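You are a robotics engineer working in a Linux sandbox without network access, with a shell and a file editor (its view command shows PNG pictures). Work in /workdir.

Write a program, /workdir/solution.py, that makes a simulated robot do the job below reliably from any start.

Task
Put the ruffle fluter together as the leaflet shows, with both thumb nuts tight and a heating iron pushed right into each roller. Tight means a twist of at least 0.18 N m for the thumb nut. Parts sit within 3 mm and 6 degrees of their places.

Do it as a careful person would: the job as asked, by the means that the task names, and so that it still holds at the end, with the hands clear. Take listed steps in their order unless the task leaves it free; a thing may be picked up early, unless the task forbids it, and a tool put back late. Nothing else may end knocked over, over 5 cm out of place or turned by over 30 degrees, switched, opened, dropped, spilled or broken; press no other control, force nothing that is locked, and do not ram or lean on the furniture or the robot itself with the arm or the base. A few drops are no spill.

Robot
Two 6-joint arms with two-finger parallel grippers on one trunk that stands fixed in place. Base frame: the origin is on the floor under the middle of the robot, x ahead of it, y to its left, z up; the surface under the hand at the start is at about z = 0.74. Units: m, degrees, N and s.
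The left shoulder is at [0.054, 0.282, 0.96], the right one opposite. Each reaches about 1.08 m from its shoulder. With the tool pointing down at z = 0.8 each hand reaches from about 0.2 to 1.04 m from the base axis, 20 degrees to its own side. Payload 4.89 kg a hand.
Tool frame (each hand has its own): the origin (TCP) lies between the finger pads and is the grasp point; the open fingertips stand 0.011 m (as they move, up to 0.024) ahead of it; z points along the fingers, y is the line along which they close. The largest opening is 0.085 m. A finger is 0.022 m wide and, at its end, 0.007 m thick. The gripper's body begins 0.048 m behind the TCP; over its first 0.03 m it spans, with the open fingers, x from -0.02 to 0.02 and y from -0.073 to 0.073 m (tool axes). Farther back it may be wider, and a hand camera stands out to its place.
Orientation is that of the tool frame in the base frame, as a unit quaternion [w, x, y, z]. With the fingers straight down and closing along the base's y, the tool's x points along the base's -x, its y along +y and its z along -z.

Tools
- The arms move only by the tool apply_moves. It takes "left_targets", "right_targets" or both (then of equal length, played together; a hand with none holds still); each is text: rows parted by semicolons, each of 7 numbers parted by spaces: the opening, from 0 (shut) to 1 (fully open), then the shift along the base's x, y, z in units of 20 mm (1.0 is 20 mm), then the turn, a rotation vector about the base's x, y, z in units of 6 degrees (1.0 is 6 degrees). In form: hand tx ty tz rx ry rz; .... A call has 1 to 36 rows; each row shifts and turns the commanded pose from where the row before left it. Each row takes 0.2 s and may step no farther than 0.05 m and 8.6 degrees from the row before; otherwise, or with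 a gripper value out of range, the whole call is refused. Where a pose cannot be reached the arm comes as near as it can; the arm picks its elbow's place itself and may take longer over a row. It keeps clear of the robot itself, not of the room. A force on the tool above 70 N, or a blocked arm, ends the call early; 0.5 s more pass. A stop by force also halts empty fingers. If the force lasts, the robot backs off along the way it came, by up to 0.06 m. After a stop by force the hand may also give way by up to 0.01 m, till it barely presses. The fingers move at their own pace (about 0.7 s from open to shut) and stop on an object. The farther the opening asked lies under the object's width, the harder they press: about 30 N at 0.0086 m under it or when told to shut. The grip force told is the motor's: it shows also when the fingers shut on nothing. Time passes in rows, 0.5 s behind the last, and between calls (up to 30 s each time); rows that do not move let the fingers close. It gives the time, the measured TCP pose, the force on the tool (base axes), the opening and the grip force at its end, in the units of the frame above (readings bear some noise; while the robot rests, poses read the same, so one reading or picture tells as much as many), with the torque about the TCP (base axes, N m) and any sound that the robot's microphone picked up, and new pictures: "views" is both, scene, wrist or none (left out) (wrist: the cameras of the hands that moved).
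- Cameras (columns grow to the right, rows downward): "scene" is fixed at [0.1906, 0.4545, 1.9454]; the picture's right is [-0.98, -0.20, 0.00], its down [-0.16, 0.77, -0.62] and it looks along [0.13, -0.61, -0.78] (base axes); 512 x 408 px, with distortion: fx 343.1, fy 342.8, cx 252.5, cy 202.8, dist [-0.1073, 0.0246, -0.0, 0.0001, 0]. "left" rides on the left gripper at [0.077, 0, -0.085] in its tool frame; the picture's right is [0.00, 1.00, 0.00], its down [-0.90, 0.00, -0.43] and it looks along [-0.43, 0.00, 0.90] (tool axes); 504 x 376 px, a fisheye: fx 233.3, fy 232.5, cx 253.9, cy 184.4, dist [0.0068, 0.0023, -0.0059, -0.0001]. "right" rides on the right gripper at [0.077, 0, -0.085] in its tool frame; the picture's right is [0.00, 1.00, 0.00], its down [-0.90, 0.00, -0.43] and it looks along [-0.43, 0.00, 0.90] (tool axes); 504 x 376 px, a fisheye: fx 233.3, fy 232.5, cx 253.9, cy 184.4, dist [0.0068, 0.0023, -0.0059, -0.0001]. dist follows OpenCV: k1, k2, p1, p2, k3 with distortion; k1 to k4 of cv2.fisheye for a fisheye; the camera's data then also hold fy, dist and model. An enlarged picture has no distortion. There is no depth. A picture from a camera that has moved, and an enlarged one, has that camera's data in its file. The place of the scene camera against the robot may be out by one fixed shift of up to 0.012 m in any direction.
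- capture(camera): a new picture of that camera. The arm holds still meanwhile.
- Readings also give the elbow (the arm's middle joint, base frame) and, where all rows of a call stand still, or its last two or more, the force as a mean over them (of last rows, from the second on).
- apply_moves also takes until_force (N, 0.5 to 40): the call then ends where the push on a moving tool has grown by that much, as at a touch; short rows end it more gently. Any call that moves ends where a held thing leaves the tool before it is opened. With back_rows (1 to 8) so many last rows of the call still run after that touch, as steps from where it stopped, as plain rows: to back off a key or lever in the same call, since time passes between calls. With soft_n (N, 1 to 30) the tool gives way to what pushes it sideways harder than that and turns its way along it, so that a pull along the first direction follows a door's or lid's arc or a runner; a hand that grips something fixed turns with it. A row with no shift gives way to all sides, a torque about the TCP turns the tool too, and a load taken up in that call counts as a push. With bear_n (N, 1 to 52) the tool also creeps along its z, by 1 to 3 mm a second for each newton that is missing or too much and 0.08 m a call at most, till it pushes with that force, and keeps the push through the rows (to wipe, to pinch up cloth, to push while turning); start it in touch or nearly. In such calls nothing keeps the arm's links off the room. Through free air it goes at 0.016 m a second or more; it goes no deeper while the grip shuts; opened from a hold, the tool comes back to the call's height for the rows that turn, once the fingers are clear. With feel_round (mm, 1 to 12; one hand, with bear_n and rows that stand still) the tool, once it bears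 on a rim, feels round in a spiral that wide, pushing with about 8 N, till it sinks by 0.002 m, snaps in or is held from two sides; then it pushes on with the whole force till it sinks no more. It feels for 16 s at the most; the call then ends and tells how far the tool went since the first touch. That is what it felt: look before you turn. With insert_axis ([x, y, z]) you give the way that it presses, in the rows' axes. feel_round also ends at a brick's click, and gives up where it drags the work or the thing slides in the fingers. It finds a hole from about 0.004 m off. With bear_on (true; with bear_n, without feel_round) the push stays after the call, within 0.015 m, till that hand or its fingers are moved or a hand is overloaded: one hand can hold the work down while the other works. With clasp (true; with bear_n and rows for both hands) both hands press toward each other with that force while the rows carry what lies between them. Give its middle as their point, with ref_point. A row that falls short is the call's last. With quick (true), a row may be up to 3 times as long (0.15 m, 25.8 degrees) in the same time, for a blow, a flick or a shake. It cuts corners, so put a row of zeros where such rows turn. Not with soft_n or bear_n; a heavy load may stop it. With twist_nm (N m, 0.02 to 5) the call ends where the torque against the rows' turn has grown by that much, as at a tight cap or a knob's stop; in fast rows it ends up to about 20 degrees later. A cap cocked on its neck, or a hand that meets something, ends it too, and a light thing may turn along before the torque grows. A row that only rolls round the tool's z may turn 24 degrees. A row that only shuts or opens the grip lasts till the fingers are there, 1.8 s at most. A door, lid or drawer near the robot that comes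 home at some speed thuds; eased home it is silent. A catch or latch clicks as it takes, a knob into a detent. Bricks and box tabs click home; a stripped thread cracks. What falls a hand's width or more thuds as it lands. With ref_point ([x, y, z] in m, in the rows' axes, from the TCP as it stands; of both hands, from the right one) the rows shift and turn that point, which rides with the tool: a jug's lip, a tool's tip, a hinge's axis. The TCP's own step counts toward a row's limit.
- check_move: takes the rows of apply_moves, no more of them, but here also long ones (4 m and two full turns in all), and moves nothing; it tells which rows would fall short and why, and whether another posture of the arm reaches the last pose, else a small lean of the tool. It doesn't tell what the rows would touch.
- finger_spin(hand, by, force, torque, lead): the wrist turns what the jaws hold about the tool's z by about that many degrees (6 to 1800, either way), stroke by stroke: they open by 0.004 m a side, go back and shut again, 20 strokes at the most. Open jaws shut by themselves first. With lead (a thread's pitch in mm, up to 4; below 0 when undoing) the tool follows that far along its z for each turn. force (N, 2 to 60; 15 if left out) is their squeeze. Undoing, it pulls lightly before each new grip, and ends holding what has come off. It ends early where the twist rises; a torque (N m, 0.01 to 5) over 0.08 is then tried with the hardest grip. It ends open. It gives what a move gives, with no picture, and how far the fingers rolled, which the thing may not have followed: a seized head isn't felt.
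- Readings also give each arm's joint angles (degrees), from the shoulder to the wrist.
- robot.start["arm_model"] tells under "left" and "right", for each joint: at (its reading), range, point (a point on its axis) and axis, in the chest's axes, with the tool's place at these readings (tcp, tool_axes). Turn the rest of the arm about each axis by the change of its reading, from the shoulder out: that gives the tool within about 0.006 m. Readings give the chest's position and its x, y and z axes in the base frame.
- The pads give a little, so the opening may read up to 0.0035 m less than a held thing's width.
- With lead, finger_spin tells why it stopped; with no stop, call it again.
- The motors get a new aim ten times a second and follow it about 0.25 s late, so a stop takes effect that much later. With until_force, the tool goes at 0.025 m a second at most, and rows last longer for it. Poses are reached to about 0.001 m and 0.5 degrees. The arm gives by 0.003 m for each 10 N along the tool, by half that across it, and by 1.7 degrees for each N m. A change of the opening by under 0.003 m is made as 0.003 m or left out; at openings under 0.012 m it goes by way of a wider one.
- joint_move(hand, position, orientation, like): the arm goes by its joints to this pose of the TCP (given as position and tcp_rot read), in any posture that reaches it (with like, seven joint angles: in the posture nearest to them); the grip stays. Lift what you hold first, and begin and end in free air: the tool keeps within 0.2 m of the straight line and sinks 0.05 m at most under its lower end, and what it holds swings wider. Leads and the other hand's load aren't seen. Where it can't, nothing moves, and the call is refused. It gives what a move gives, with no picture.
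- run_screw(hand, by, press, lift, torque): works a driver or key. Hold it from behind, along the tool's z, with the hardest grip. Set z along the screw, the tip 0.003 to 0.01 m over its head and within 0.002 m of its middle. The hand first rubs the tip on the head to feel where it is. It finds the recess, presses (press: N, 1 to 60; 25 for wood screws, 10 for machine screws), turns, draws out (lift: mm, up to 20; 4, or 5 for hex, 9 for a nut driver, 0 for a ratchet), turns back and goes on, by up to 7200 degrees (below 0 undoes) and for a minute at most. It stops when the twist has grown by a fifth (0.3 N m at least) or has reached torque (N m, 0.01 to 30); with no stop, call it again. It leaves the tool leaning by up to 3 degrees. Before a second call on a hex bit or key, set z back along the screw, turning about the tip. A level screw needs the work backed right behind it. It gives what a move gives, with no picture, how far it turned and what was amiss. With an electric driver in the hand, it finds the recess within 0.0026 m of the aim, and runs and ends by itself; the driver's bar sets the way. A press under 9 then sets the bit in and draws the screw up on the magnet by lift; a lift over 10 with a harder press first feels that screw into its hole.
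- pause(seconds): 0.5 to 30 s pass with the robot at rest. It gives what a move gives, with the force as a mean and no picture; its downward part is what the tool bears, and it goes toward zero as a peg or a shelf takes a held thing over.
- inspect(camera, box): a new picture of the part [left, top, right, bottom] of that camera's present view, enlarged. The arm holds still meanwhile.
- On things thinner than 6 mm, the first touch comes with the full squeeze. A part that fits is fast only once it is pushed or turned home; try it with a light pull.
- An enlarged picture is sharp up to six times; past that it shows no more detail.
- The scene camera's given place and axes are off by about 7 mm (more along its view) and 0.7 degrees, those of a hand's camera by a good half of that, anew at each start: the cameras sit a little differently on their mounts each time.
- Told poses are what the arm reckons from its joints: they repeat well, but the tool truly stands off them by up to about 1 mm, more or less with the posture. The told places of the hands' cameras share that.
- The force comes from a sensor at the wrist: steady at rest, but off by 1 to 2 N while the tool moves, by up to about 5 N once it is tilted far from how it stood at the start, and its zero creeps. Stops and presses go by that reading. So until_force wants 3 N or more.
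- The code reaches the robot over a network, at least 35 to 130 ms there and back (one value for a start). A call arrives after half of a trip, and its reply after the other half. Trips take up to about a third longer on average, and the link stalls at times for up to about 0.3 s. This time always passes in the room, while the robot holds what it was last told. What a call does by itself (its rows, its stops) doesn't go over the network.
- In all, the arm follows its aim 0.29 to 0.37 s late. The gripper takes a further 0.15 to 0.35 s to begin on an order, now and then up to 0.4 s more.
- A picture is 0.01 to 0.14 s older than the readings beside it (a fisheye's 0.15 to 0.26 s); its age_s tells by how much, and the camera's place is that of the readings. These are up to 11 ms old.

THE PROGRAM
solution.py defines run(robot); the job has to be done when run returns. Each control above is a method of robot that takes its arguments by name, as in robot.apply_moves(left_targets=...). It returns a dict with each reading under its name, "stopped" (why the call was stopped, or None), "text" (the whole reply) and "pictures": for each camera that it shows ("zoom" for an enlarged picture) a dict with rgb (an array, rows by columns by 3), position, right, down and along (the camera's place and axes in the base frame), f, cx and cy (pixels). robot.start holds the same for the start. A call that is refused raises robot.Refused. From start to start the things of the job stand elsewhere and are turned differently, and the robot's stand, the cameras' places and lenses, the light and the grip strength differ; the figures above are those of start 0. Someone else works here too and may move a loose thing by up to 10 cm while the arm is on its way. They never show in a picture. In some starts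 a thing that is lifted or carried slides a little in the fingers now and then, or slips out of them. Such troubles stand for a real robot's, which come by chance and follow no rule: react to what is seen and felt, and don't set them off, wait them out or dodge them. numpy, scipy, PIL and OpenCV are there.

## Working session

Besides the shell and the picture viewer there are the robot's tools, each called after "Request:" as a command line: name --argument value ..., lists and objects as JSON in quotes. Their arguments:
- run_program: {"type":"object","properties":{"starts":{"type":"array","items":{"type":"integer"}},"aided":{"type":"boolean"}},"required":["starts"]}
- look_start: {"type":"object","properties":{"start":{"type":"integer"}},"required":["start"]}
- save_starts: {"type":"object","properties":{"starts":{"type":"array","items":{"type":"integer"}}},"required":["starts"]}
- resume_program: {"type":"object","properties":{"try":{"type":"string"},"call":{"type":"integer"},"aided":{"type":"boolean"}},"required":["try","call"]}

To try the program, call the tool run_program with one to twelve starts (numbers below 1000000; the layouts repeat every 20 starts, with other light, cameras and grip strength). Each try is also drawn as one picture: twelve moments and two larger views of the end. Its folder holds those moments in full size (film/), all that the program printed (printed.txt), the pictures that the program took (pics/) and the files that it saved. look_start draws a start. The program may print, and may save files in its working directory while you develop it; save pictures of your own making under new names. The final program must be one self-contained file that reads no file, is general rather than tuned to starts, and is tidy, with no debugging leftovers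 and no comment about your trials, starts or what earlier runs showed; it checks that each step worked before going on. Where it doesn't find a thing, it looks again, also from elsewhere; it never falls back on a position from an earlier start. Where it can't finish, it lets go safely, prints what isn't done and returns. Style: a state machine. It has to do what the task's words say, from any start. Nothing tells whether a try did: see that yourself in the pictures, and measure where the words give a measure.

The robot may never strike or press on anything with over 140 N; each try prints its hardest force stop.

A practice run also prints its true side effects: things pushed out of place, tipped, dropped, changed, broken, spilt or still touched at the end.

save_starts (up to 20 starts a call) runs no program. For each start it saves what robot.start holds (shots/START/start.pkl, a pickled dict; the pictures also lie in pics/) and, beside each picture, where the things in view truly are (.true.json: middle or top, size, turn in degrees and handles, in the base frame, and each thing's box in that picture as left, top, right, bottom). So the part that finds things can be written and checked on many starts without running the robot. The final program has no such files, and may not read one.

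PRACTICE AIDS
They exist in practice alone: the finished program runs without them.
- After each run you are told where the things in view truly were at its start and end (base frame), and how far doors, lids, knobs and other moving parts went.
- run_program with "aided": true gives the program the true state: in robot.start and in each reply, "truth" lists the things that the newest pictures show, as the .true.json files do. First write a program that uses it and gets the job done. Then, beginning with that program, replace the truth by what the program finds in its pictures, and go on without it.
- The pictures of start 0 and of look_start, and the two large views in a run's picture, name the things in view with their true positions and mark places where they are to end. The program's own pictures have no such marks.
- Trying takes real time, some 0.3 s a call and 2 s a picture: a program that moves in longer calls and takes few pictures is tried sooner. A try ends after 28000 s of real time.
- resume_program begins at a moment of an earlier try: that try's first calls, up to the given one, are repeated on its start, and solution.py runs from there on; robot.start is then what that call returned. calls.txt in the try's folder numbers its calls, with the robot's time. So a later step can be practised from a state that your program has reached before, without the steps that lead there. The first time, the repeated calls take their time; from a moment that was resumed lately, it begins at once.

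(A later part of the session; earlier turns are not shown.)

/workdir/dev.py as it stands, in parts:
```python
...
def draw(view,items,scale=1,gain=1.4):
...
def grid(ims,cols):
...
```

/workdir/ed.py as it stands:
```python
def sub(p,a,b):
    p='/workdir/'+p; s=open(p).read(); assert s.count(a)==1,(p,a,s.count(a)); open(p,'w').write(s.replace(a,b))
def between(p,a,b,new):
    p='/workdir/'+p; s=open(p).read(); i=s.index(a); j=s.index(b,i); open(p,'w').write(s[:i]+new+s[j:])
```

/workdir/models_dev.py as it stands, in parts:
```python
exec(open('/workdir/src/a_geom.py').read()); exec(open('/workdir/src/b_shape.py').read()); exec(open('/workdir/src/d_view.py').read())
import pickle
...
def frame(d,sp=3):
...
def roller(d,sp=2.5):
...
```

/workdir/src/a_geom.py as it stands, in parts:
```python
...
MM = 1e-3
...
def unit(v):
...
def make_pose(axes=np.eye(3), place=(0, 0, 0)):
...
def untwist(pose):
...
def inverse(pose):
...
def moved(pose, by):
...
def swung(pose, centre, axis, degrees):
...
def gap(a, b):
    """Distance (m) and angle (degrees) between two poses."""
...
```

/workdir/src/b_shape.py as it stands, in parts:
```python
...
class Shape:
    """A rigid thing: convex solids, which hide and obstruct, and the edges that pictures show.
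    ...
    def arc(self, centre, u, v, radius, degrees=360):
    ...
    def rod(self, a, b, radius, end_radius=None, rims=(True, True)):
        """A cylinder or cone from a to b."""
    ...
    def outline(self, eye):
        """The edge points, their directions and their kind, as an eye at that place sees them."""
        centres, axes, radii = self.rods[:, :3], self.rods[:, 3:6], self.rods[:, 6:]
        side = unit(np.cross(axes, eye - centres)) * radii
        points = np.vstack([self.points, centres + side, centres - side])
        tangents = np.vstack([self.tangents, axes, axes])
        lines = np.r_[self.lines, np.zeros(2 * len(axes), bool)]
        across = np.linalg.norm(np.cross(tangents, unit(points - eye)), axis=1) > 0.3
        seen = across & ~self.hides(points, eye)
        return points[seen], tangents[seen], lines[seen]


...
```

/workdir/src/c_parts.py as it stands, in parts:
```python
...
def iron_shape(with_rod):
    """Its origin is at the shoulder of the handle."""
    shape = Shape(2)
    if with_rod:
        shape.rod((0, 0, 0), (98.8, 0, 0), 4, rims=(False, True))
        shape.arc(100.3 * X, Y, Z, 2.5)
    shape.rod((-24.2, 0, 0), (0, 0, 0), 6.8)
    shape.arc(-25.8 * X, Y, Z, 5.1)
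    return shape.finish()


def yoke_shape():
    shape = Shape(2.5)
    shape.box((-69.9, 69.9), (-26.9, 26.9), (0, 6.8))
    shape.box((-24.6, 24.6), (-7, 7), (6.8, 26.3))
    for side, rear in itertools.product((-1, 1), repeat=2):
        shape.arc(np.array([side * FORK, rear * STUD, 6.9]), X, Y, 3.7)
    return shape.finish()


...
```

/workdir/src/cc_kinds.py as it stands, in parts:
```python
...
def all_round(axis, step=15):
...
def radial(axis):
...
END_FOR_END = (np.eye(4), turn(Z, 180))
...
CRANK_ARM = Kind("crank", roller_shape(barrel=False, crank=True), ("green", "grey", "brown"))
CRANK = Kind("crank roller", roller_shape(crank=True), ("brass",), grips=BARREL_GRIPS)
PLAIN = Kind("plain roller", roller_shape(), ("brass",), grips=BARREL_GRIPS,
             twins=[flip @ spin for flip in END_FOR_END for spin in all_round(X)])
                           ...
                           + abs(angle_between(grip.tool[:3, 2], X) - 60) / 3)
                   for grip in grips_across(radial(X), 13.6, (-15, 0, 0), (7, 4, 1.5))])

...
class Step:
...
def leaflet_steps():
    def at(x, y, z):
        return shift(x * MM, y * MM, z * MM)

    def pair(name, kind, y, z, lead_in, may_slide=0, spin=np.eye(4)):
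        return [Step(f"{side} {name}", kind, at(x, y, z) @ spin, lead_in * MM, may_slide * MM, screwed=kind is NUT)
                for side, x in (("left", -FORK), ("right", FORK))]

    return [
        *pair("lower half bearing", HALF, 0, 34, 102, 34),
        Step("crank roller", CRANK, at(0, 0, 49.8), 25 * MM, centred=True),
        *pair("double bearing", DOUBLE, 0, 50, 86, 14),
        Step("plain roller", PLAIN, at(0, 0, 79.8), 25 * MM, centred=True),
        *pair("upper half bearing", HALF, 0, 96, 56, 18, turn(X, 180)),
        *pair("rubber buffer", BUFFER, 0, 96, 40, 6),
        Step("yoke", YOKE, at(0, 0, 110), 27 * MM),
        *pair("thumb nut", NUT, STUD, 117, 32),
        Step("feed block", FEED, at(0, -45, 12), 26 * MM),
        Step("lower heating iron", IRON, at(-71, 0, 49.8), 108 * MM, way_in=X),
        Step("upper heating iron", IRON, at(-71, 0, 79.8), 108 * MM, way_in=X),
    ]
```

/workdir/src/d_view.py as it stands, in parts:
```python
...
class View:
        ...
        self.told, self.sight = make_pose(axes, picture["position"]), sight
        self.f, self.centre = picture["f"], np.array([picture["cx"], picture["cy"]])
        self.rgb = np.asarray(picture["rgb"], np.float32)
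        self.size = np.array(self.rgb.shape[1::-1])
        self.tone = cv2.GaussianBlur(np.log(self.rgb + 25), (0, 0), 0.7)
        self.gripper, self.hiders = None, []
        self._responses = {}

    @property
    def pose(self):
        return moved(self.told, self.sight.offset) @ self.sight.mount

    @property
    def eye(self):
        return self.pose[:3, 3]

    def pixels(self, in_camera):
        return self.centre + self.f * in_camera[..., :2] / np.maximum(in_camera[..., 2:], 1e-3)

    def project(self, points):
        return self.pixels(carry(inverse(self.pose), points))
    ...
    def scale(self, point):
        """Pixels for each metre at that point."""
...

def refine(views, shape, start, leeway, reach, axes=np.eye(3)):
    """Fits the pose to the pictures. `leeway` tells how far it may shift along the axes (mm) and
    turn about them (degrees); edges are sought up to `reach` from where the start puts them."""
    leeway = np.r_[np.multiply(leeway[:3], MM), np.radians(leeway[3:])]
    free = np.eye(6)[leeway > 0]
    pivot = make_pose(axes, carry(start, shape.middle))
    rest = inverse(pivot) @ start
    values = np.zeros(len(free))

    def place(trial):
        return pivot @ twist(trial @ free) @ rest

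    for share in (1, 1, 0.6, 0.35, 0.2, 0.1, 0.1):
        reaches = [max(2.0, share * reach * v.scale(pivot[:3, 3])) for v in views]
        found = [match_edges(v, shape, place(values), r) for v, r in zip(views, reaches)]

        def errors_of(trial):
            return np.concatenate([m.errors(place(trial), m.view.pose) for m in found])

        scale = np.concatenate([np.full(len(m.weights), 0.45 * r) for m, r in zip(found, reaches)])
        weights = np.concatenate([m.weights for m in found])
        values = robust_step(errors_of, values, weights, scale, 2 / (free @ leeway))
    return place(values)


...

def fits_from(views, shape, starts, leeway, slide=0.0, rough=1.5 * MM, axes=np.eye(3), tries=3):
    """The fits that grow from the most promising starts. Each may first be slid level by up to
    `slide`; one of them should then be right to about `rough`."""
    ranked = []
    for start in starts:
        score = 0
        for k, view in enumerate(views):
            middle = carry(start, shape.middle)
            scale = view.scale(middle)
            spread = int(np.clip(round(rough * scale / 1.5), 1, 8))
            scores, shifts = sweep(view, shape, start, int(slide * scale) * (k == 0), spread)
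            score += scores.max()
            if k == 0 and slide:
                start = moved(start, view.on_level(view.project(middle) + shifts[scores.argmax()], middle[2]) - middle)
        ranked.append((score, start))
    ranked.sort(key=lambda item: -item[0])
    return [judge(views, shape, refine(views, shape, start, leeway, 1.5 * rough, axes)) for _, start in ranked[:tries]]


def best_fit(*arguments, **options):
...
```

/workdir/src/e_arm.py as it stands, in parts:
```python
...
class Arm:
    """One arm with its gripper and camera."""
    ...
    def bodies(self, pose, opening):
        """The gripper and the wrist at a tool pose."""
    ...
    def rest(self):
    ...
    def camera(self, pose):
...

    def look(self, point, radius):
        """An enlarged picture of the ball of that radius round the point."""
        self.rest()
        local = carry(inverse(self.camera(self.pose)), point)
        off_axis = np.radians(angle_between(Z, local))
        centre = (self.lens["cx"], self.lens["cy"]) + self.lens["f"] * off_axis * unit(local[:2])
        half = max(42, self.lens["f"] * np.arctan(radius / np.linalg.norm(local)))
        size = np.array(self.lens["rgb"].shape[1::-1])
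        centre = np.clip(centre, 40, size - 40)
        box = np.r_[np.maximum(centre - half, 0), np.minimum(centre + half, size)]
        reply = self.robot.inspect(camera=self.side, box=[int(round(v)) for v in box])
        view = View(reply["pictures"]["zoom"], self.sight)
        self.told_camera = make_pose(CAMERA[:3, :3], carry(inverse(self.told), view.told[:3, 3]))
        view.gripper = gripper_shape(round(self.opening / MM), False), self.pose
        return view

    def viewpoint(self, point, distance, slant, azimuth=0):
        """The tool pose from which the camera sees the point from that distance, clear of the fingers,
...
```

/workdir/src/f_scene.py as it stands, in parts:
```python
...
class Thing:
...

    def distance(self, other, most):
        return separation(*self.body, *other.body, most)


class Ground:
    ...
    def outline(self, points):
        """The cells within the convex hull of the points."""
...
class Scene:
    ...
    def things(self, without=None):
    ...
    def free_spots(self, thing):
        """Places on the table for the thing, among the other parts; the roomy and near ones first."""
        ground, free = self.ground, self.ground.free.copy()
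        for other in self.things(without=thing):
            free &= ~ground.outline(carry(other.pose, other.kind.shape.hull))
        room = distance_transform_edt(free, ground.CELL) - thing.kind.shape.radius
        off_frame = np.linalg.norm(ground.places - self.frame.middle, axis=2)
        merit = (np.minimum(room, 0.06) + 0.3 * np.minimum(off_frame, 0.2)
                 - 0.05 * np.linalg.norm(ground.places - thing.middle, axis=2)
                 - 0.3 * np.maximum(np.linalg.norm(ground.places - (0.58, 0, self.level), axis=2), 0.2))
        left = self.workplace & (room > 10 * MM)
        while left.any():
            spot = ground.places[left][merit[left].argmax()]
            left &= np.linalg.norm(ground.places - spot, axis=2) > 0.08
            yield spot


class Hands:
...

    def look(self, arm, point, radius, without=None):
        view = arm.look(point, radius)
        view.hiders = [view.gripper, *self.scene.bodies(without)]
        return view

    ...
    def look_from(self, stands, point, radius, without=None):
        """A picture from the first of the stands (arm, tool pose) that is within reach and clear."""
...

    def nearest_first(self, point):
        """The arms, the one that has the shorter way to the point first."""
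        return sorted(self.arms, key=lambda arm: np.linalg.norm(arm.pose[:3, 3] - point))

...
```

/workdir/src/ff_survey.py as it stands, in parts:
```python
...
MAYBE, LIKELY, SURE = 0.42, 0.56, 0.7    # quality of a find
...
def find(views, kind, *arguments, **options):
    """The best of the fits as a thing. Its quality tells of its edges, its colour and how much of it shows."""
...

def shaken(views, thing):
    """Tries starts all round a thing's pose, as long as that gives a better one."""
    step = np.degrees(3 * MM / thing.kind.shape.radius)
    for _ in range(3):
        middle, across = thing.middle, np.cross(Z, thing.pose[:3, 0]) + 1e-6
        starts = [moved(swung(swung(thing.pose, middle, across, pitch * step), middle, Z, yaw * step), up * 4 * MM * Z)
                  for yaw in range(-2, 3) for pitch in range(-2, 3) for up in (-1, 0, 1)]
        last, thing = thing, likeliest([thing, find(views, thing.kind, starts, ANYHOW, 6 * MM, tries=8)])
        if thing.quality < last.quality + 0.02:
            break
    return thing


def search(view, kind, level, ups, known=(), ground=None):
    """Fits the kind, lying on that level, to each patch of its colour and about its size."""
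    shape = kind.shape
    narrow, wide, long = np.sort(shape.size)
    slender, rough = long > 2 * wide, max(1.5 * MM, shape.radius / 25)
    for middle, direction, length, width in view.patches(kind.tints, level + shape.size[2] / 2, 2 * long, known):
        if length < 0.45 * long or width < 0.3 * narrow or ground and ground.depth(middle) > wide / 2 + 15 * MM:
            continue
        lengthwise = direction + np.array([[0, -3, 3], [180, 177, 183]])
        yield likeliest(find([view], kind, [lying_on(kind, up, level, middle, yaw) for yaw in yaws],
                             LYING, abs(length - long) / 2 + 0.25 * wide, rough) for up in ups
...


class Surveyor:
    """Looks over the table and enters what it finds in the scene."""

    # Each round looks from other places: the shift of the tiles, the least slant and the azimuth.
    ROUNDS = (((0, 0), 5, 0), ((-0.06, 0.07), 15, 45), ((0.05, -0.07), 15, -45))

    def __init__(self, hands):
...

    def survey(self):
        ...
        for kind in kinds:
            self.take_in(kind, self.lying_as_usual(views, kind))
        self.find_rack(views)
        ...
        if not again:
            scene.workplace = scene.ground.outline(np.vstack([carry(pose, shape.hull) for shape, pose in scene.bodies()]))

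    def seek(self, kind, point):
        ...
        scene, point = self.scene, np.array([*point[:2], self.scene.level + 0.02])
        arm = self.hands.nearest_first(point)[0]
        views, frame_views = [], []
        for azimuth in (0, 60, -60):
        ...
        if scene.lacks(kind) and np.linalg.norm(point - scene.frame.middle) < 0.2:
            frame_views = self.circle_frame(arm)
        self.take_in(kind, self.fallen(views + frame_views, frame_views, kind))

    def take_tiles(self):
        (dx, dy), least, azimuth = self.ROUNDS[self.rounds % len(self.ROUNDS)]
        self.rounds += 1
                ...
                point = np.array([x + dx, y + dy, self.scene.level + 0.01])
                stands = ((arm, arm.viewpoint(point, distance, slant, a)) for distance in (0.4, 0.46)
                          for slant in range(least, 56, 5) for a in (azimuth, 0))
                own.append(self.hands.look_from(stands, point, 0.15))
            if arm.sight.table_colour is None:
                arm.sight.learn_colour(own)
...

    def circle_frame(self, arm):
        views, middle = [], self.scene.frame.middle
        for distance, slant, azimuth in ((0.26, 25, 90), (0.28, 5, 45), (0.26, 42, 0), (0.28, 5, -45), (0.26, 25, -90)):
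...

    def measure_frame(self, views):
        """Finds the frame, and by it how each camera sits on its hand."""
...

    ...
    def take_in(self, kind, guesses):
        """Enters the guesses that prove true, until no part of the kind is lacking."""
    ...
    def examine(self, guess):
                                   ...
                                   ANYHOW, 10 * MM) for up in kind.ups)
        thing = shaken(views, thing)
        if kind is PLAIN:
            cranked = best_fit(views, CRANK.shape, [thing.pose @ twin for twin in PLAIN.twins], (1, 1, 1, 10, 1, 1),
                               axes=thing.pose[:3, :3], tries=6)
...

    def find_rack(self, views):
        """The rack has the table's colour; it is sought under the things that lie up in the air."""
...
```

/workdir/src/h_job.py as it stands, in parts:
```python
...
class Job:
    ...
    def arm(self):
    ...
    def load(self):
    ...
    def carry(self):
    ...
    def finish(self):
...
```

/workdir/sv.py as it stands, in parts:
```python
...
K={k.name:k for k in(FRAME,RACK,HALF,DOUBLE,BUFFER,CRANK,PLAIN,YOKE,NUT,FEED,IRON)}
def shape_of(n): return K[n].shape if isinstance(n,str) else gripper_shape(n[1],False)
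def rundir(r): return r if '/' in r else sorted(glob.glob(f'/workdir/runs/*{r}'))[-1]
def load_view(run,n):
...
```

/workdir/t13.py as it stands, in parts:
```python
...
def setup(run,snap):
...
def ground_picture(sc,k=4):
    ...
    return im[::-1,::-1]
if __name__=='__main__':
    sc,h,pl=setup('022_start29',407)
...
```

View /workdir/v/a.png

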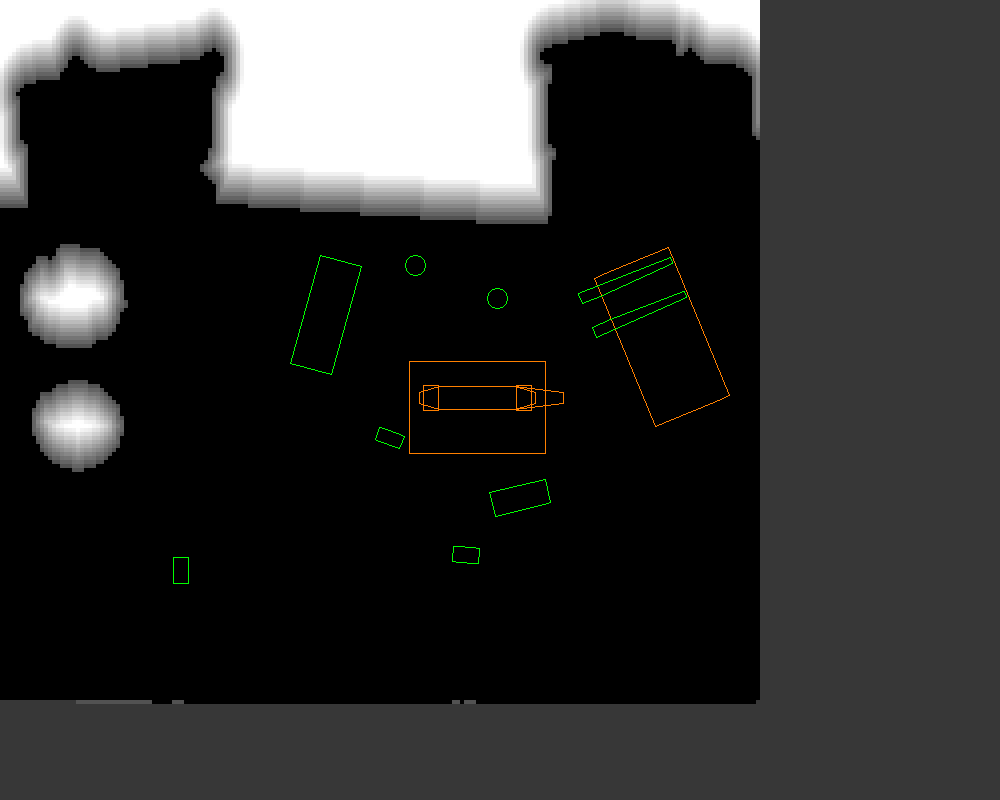

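```bash
cd /workdir
python3 - <<'E'
from ed import *
# crank test
between('src/ff_survey.py','''        if kind is PLAIN:
            cranked''','''    def find_rack''','''        return with_crank(views, thing) if kind is PLAIN else thing

''')
sub('src/ff_survey.py','''        thing = shaken(views, thing)
        return with_crank(views, thing) if kind is PLAIN else thing
''','''        thing = shaken(views, thing)
        return with_crank(views, thing) if kind is PLAIN else thing
''')
sub('src/ff_survey.py','''def search(view, kind''','''def with_crank(views, roller):
    """The roller as the crank roller, if a crank shows at one of its ends."""
    for view in views:
        view.hiders.append(roller.body)
    starts = [roller.pose @ end @ spin for end in END_FOR_END for spin in all_round(X, 6)]
    crank = find(views, CRANK_ARM, starts, (1, 1, 1, 4, 1, 1), axes=roller.pose[:3, :3], tries=6)
    for view in views:
        view.hiders.pop()
    if crank.quality < MAYBE:
        return roller
    start = min(starts, key=lambda pose: gap(pose, crank.pose)[1])
    return Thing(CRANK, refine(views, CRANK.shape, start, (1, 1, 1, 4, 1, 1), 2 * MM, start[:3, :3]), roller.quality)


def search(view, kind''')
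# stands
sub('src/f_scene.py','''    def nearest_first(self, point):''','''    def look_about(self, arms, point, radius, distance, slant, azimuth):
        """A picture from that side (see Arm.viewpoint), or from as near to it as a hand gets."""
        changes = sorted(itertools.product(range(len(arms)), (0, 1, 2), range(0, 61 - slant, 5), (1, 0.7, 0.4, 0)),
                         key=lambda c: 20 * c[0] + 12 * c[1] + c[2] + abs(azimuth) * (1 - c[3]) / 2)
        return self.look_from(((arms[k], arms[k].viewpoint(point, distance + 0.04 * farther, slant + more, azimuth * share))
                               for k, farther, more, share in changes), point, radius)

    def nearest_first(self, point):''')
between('src/ff_survey.py','''        arm = self.hands.nearest_first(point)[0]
        views, frame_views = [], []''','''        self.take_in(kind, self.lying_as_usual''','''        arms, frame_views = self.hands.nearest_first(point), []
        views = [self.hands.look_about(arms, point, 0.15, 0.38, *side) for side in ((5, 0), (25, 60), (25, -60))]
''')
sub('src/ff_survey.py','frame_views = self.circle_frame(arm)','frame_views = self.circle_frame(arms[0])')
between('src/ff_survey.py','''                stands = ((arm, arm.viewpoint(point, distance, slant, a))''','''            if arm.sight.table''','''                own.append(self.hands.look_about([arm], point, 0.15, 0.4, slant, azimuth))
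''')
sub('src/ff_survey.py','(dx, dy), least, azimuth =','(dx, dy), slant, azimuth =')
sub('src/ff_survey.py','the shift of the tiles, the least slant and','the shift of the tiles, the slant and')
between('src/ff_survey.py','''        views, middle = [], self.scene.frame.middle''','''    def measure_frame''','''        sides = (0.26, 25, 90), (0.28, 5, 45), (0.26, 42, 0), (0.28, 5, -45), (0.26, 25, -90)
        return [self.hands.look_about([arm], self.scene.frame.middle, 0.115, *side) for side in sides]

''')
# look at a cloud of points
between('src/e_arm.py','''    def look(self, point, radius):''','''        size = np.array(self.lens''','''    def look(self, points, margin):
        """An enlarged picture of the points and of what lies within that margin of them."""
        self.rest()
        local = carry(inverse(self.camera(self.pose)), np.reshape(points, (-1, 3)))
        rays = np.arccos(unit(local)[:, 2:]) * unit(local[:, :2])
        spread = np.arctan(margin / np.linalg.norm(local, axis=1, keepdims=True))
        low, high = self.lens["f"] * (rays - spread).min(0), self.lens["f"] * (rays + spread).max(0)
        centre, half = (self.lens["cx"], self.lens["cy"]) + (low + high) / 2, max(42, (high - low).max() / 2)
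''')
sub('src/f_scene.py','''    def distance(self, other, most):''','''    @property
    def hull(self):
        return carry(self.pose, self.kind.shape.hull)

    def distance(self, other, most):''')
sub('src/f_scene.py','ground.outline(carry(other.pose, other.kind.shape.hull))','ground.outline(other.hull)')
sub('src/ff_survey.py','np.vstack([carry(pose, shape.hull) for shape, pose in scene.bodies()])','np.vstack([thing.hull for thing in scene.things()])')
sub('src/f_scene.py','''    def look(self, arm, point, radius, without=None):
        view = arm.look(point, radius)''','''    def look(self, arm, points, margin, without=None):
        view = arm.look(points, margin)''')
sub('src/b_shape.py','axis=1) > 0.3','axis=1) > 0.2')
# pivot of a fit
sub('src/d_view.py','''def refine(views, shape, start, leeway, reach, axes=np.eye(3)):
    """Fits the pose to the pictures. `leeway` tells how far it may shift along the axes (mm) and
    turn about them (degrees); edges are sought up to `reach` from where the start puts them."""''','''def refine(views, shape, start, leeway, reach, axes=np.eye(3), centre=None):
    """Fits the pose to the pictures. `leeway` tells how far it may shift along the axes (mm) and turn
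    about them (degrees), round the centre or its middle; edges are sought up to `reach` from the start's."""''')
sub('src/d_view.py','pivot = make_pose(axes, carry(start, shape.middle))','middle = carry(start, shape.middle)\n    pivot = make_pose(axes, middle if centre is None else centre)')
sub('src/d_view.py','v.scale(pivot[:3, 3])','v.scale(middle)')
sub('src/d_view.py','rough=1.5 * MM, axes=np.eye(3), tries=3):','rough=1.5 * MM, tries=3, **pivot):')
sub('src/d_view.py','refine(views, shape, start, leeway, 1.5 * rough, axes)) for','refine(views, shape, start, leeway, 1.5 * rough, **pivot)) for')
sub('src/ff_survey.py','def shaken(views, thing):','''def in_fingers(view, held, tool, doubt):
    """Fits a held part, which may have sunk or turned between the pads. One picture tells little of
    depth, so that a level shift is believed only if it fits better by `doubt`."""
    closing, pads, shape = tool[:3, 1], carry(tool, (0, 0, 0.015)), held.kind.shape
    level = unit(np.cross(Z, closing))
    down, step = np.cross(level, closing), np.degrees(2 * MM / np.linalg.norm(held.hull - pads, axis=1).max())
    pivot = {"axes": np.column_stack([level, closing, down]), "centre": pads}
    fit = best_fit([view], shape, [held.pose], (0, 0.5, 3, 1, 5, 1), **pivot)
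    for shifts, gain in (([0], 0.03), ((-6, -3, 0, 3, 6), doubt)):
        starts = [moved(swung(held.pose, pads, closing, k * step), (x * level + z * down) * MM)
                  for k in range(-7, 8) for x in shifts for z in range(-4, 11, 2)]
        if fit.share + gain < 0.9:
            other = best_fit([view], shape, starts, (max(shifts), 0.5, 3, 1, 5, 1), tries=6, **pivot)
            fit = other if other.share > fit.share + gain else fit
    return fit


def shaken(views, thing):''')
E
cat > t14.py <<'E'
from sv import *
import re
def held_views(run):
    for f in sorted(glob.glob(f'{rundir(run)}/views/*.pkl')):
        d=pickle.load(open(f,'rb'))
        if d['state'] in('carry','line_up') and d['fits'] and d['fits'][0][0]!='frame': yield int(f[-7:-4]),d
if __name__=='__main__':
  ims=[]
  for run in sys.argv[2:]:
    prev=None
    for n,d in held_views(run):
        name,pose,share,start,hid=d['fits'][0]
        if not re.search(sys.argv[1],name): continue
        v=load_view(run,n); v.hiders=[(shape_of(a),b) for a,b in hid]
        if d['state']=='line_up' and prev is not None and prev[0]==n-1: start=d['tool']@prev[1]
        t=time.time(); fit=in_fingers(v,Thing(K[name],start),d['tool'],0.2); prev=n,inverse(d['tool'])@fit.pose
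        c=K[name].shape.middle; R=d['tool'][:3,:3]
        print(run[4:],n,d['state'],name,round(fit.share,2),'was',round(share,2),np.round(R.T@(carry(fit.pose,c)-carry(start,c))/MM,1),np.round(R.T@np.degrees(untwist(fit.pose@inverse(start))[3:]),1),round(time.time()-t,1))
        c=(v.project(carry(fit.pose,c))*2).astype(int); im=cv2.copyMakeBorder(draw(v,[(K[name].shape,fit.pose)],2),300,300,300,300,0); im=im[c[1]+40:c[1]+480,c[0]+190:c[0]+410].copy(); cv2.putText(im,str(n),(4,16),0,.55,(255,255,255),2); ims.append(im)
  cv2.imwrite('v/a.png',grid(ims[:24],8))
E
python3 t14.py iron 022_start32 022_start36
```

```text
start32 87 carry heating iron 0.76 was 0.78 [ 0.7 -0.7  0.9] [0.4 1.1 0.4] 1.4
start32 88 line_up heating iron 0.8 was 0.78 [-1.3 -0.1 -1.9] [ 0.1 -2.1  0.3] 1.1
start32 91 carry heating iron 0.8 was 0.77 [-0.4  0.3 -0.5] [-0.1 -0.5  0. ] 0.7
start32 92 line_up heating iron 0.88 was 0.6 [ 2.3 -0.3  2.8] [ 0.1  4.3 -0.3] 1.0
start32 93 line_up heating iron 0.81 was 0.54 [ 0.9 -0.8  1.6] [ 0.5 -0.1  0.9] 0.9
start32 94 line_up heating iron 0.63 was 0.53 [ 0.8 -0.7  1.2] [0.4 0.1 0.8] 3.5
start32 101 carry heating iron 0.78 was 0.93 [ 0.4 -0.4  0.3] [0.3 1.4 0.6] 0.5
start32 102 line_up heating iron 0.78 was 0.75 [-0.3 -0.3 -0.2] [ 0.1 -1.2  0.1] 0.8
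start36 101 carry heating iron 0.79 was 0.71 [ 0.1 -0.9  0.2] [ 0.5 -0.1  1.1] 0.8
start36 102 line_up heating iron 0.8 was 0.69 [-0.4  0.1 -0.4] [-0.  -0.9 -0.1] 0.7
start36 105 carry heating iron 0.8 was 0.83 [-0.2 -0.1 -0.3] [ 0.1 -0.3  0.5] 0.8
start36 106 line_up heating iron 0.84 was 0.69 [2.  0.3 2.6] [-0.2  3.  -0.2] 0.9
start36 107 line_up heating iron 0.82 was 0.54 [0.9 0.2 1.2] [-0.2  0.7 -0.3] 0.9
start36 108 line_up heating iron 0.74 was 0.66 [1.9 0.5 2.2] [-0.3  2.4 -0.5] 0.9
start36 109 line_up heating iron 0.69 was 0.59 [ 0.6 -1.   0.6] [0.6 0.6 0.6] 3.6
start36 116 carry heating iron 0.88 was 0.83 [ 0.4 -0.1  0.4] [0.  0.7 0.2] 0.2
start36 123 carry heating iron 0.82 was 0.85 [ 0.3 -0.6  0.3] [0.3 0.6 0.6] 0.6
start36 124 line_up heating iron 0.82 was 0.82 [-0.3 -0.  -0.3] [ 0.  -1.   0.2] 0.8
```

View /workdir/v/a.png

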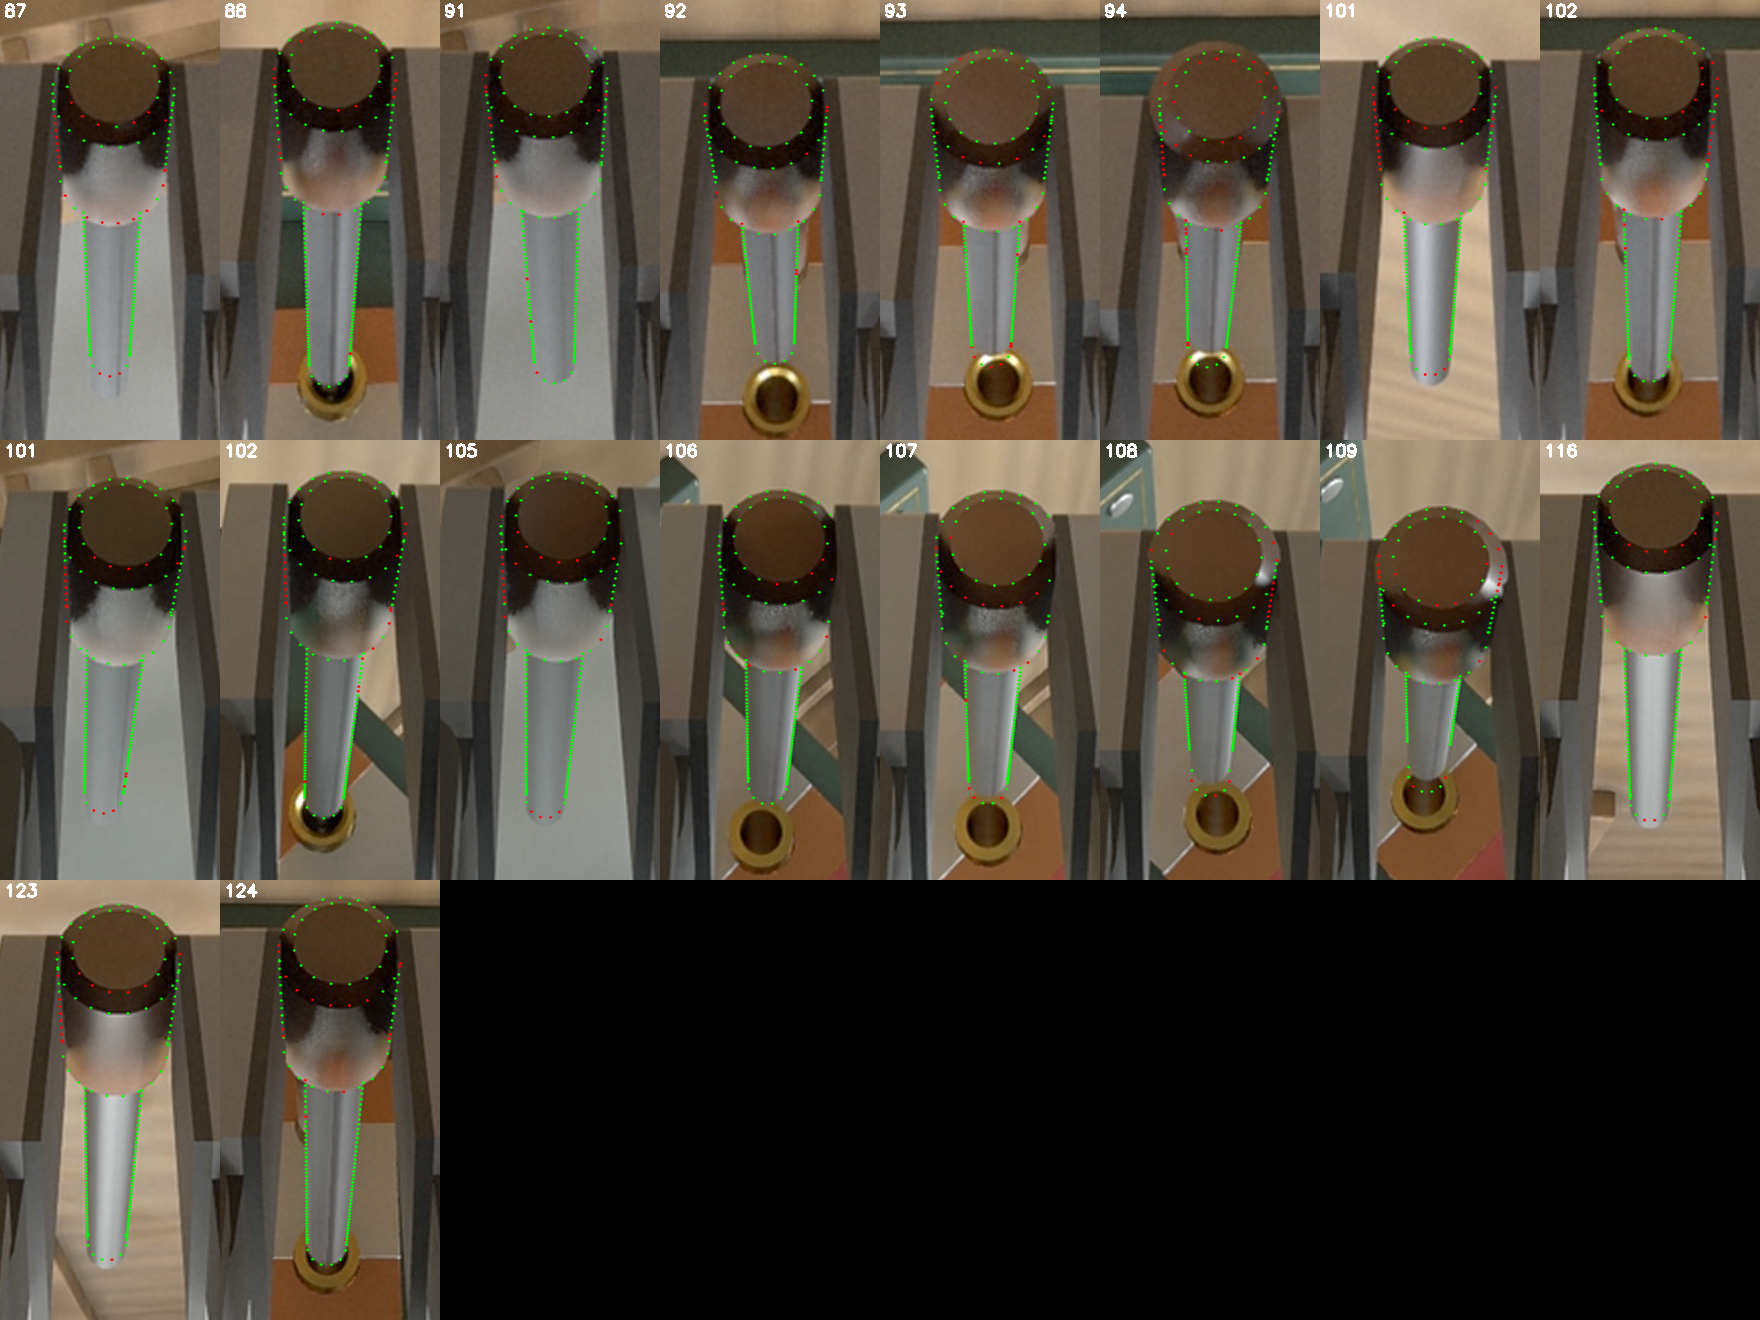

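```bash
cd /workdir && cat > t15.py <<'E'
from t14 import *
def iron(p):
    R,L,c,cr,r,l,t,tr,s0=p
    shape=Shape(2)
    shape.rod((s0,0,0),(l-t,0,0),r,rims=(False,False)); shape.rod((-L+c,0,0),(s0,0,0),R); shape.arc(-L*X,Y,Z,R-cr)
    shape.spacing=0.6; shape.arc((l-t)*X,Y,Z,r); shape.arc(l*X,Y,Z,r-tr)
    return shape.finish()
names='R L c cr r l t tr s0'.split(); p=np.array([6.8,25.8,1.6,1.7,4,100.3,1.5,1.5,0])
sets=[]
for run in ('022_start23','022_start27','022_start32','022_start36','019_start6','019_start2'):
    for f in sorted(glob.glob(f'{rundir(run)}/views/*.pkl')):
        d=pickle.load(open(f,'rb')); x=[x for x in d['fits'] if x[0]=='heating iron']
        if x and d['state'] in('pick','carry'):
            v=load_view(run,int(f[-7:-4])); v.hiders=[(shape_of(a),b) for a,b in x[0][4]]
            sets.append([v,x[0][1] if d['state']=='pick' else x[0][3],d['state']])
print(len(sets))
def fit(st,s):
    v,pose,state=st
    if state=='pick': return best_fit([v],s,[pose],(3,3,.5,0,1,6))
    tool=v.d['tool']; closing=tool[:3,1]; level=unit(np.cross(Z,closing)); pads=carry(tool,(0,0,.015))
    return best_fit([v],s,[swung(pose,pads,closing,a) for a in(-2,-1,0,1,2)],(0,.5,3,1,5,1),axes=np.column_stack([level,closing,np.cross(level,closing)]),centre=pads,tries=2)
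for it in range(3):
    for k in range(len(p)-1):
        ds=np.array([-2,-1,0,1,2])*(.1 if names[k] in 'Rr' else .3); sc=[]
        for d in ds:
            q=p.copy(); q[k]+=d; s=iron(q); sc.append(np.mean([fit(st,s).share for st in sets[it%2::2]]))
        w=np.exp((np.array(sc)-max(sc))/0.003); p[k]+=w@ds/w.sum()
    print(dict(zip(names,np.round(p,2).tolist())),max(sc),flush=True)
E
timeout 560 python3 t15.py
```

```text
30
{'R': 6.82, 'L': 25.29, 'c': 1.88, 'cr': 2.0, 'r': 4.08, 'l': 100.58, 't': 1.06, 'tr': 1.5, 's0': 0.0} 0.843420950571696
{'R': 6.91, 'L': 25.12, 'c': 1.85, 'cr': 2.0, 'r': 3.9, 'l': 100.64, 't': 1.06, 'tr': 1.5, 's0': 0.0} 0.8329251488049825
{'R': 6.91, 'L': 25.32, 'c': 2.19, 'cr': 2.01, 'r': 4.08, 'l': 101.17, 't': 0.54, 'tr': 1.5, 's0': 0.0} 0.8679677486419678
```

```bash
cd /workdir && python3 - <<'E'
from ed import *
between('src/c_parts.py','''    shape = Shape(2)
    if with_rod:''','def yoke_shape','''    shape = Shape(2)
    shape.rod((-23.2, 0, 0), (0, 0, 0), 6.9)
    shape.arc(-25.2 * X, Y, Z, 4.9)
    if with_rod:
        shape.rod((0, 0, 0), (100, 0, 0), 4, rims=(False, False))
        shape.spacing = 0.5
        shape.arc(100 * X, Y, Z, 4)
        shape.arc(101 * X, Y, Z, 2.5)
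    return shape.finish()


''')
sub('src/cc_kinds.py','radial(X), 13.6, (-15, 0, 0)','radial(X), 13.9, (-14.5, 0, 0)')
sub('src/cc_kinds.py','at(-71, 0, 49.8)','at(-71.8, 0, 49.8)'); sub('src/cc_kinds.py','at(-71, 0, 79.8)','at(-71.8, 0, 79.8)')
E
python3 t14.py iron 022_start32 022_start36 022_start27
```

```text
start32 87 carry heating iron 0.75 was 0.78 [ 0.6 -0.7  1. ] [0.4 0.6 0.4] 0.9
start32 88 line_up heating iron 0.78 was 0.78 [-1.1 -0.1 -1.6] [ 0.1 -1.7  0.2] 1.1
start32 91 carry heating iron 0.78 was 0.77 [-0.2  0.3 -0.3] [-0.2 -0.6  0. ] 0.7
start32 92 line_up heating iron 0.82 was 0.6 [ 2.4 -0.3  2.9] [ 0.1  4.4 -0.2] 0.8
start32 93 line_up heating iron 0.79 was 0.54 [ 1.5 -0.8  2.1] [0.5 1.  0.8] 0.8
start32 94 line_up heating iron 0.73 was 0.53 [ 1.1 -0.7  1.7] [0.4 0.2 0.8] 0.8
start32 101 carry heating iron 0.87 was 0.93 [-0.  -0.5 -0.1] [0.3 0.4 0.6] 0.2
start32 102 line_up heating iron 0.81 was 0.75 [ 0.3 -0.3  0.5] [ 0.1 -0.2 -0. ] 0.8
start36 101 carry heating iron 0.74 was 0.71 [ 0.4 -0.9  0.7] [0.5 0.1 1.1] 0.7
start36 102 line_up heating iron 0.81 was 0.69 [-0.6  0.  -0.7] [-0.  -1.1 -0.2] 0.8
start36 105 carry heating iron 0.88 was 0.83 [-0.4 -0.1 -0.5] [ 0.1 -1.   0.6] 0.2
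start36 106 line_up heating iron 0.84 was 0.69 [2.4 0.4 3.1] [-0.2  3.7 -0.3] 0.8
start36 107 line_up heating iron 0.78 was 0.54 [1.3 0.3 1.6] [-0.1  1.4 -0.2] 0.8
start36 108 line_up heating iron 0.75 was 0.66 [2.4 0.4 2.7] [-0.3  2.7 -0.5] 0.8
start36 109 line_up heating iron 0.66 was 0.59 [ 0.4 -1.   0.2] [0.6 1.  0.7] 2.8
start36 116 carry heating iron 0.93 was 0.83 [ 0.1 -0.1  0.3] [ 0.1 -0.1  0.2] 0.2
start36 123 carry heating iron 0.89 was 0.85 [-0.  -0.6  0. ] [ 0.3 -0.3  0.6] 0.2
start36 124 line_up heating iron 0.88 was 0.82 [0.1 0.1 0.2] [-0.  -0.2  0.2] 0.2
start27 132 carry heating iron 0.73 was 0.75 [ 0.3 -0.5  0.5] [ 0.2  0.1 -0.4] 0.7
start27 133 line_up heating iron 0.92 was 0.73 [0.1 0.1 0.2] [-0. -0.  0.] 0.2
start27 136 carry heating iron 0.88 was 0.86 [ 0.7 -0.3  1.2] [ 0.   0.6 -0.5] 0.2
start27 137 line_up heating iron 0.82 was 0.79 [-0.3 -0.  -0.5] [ 0.  -0.1 -0. ] 0.8
```

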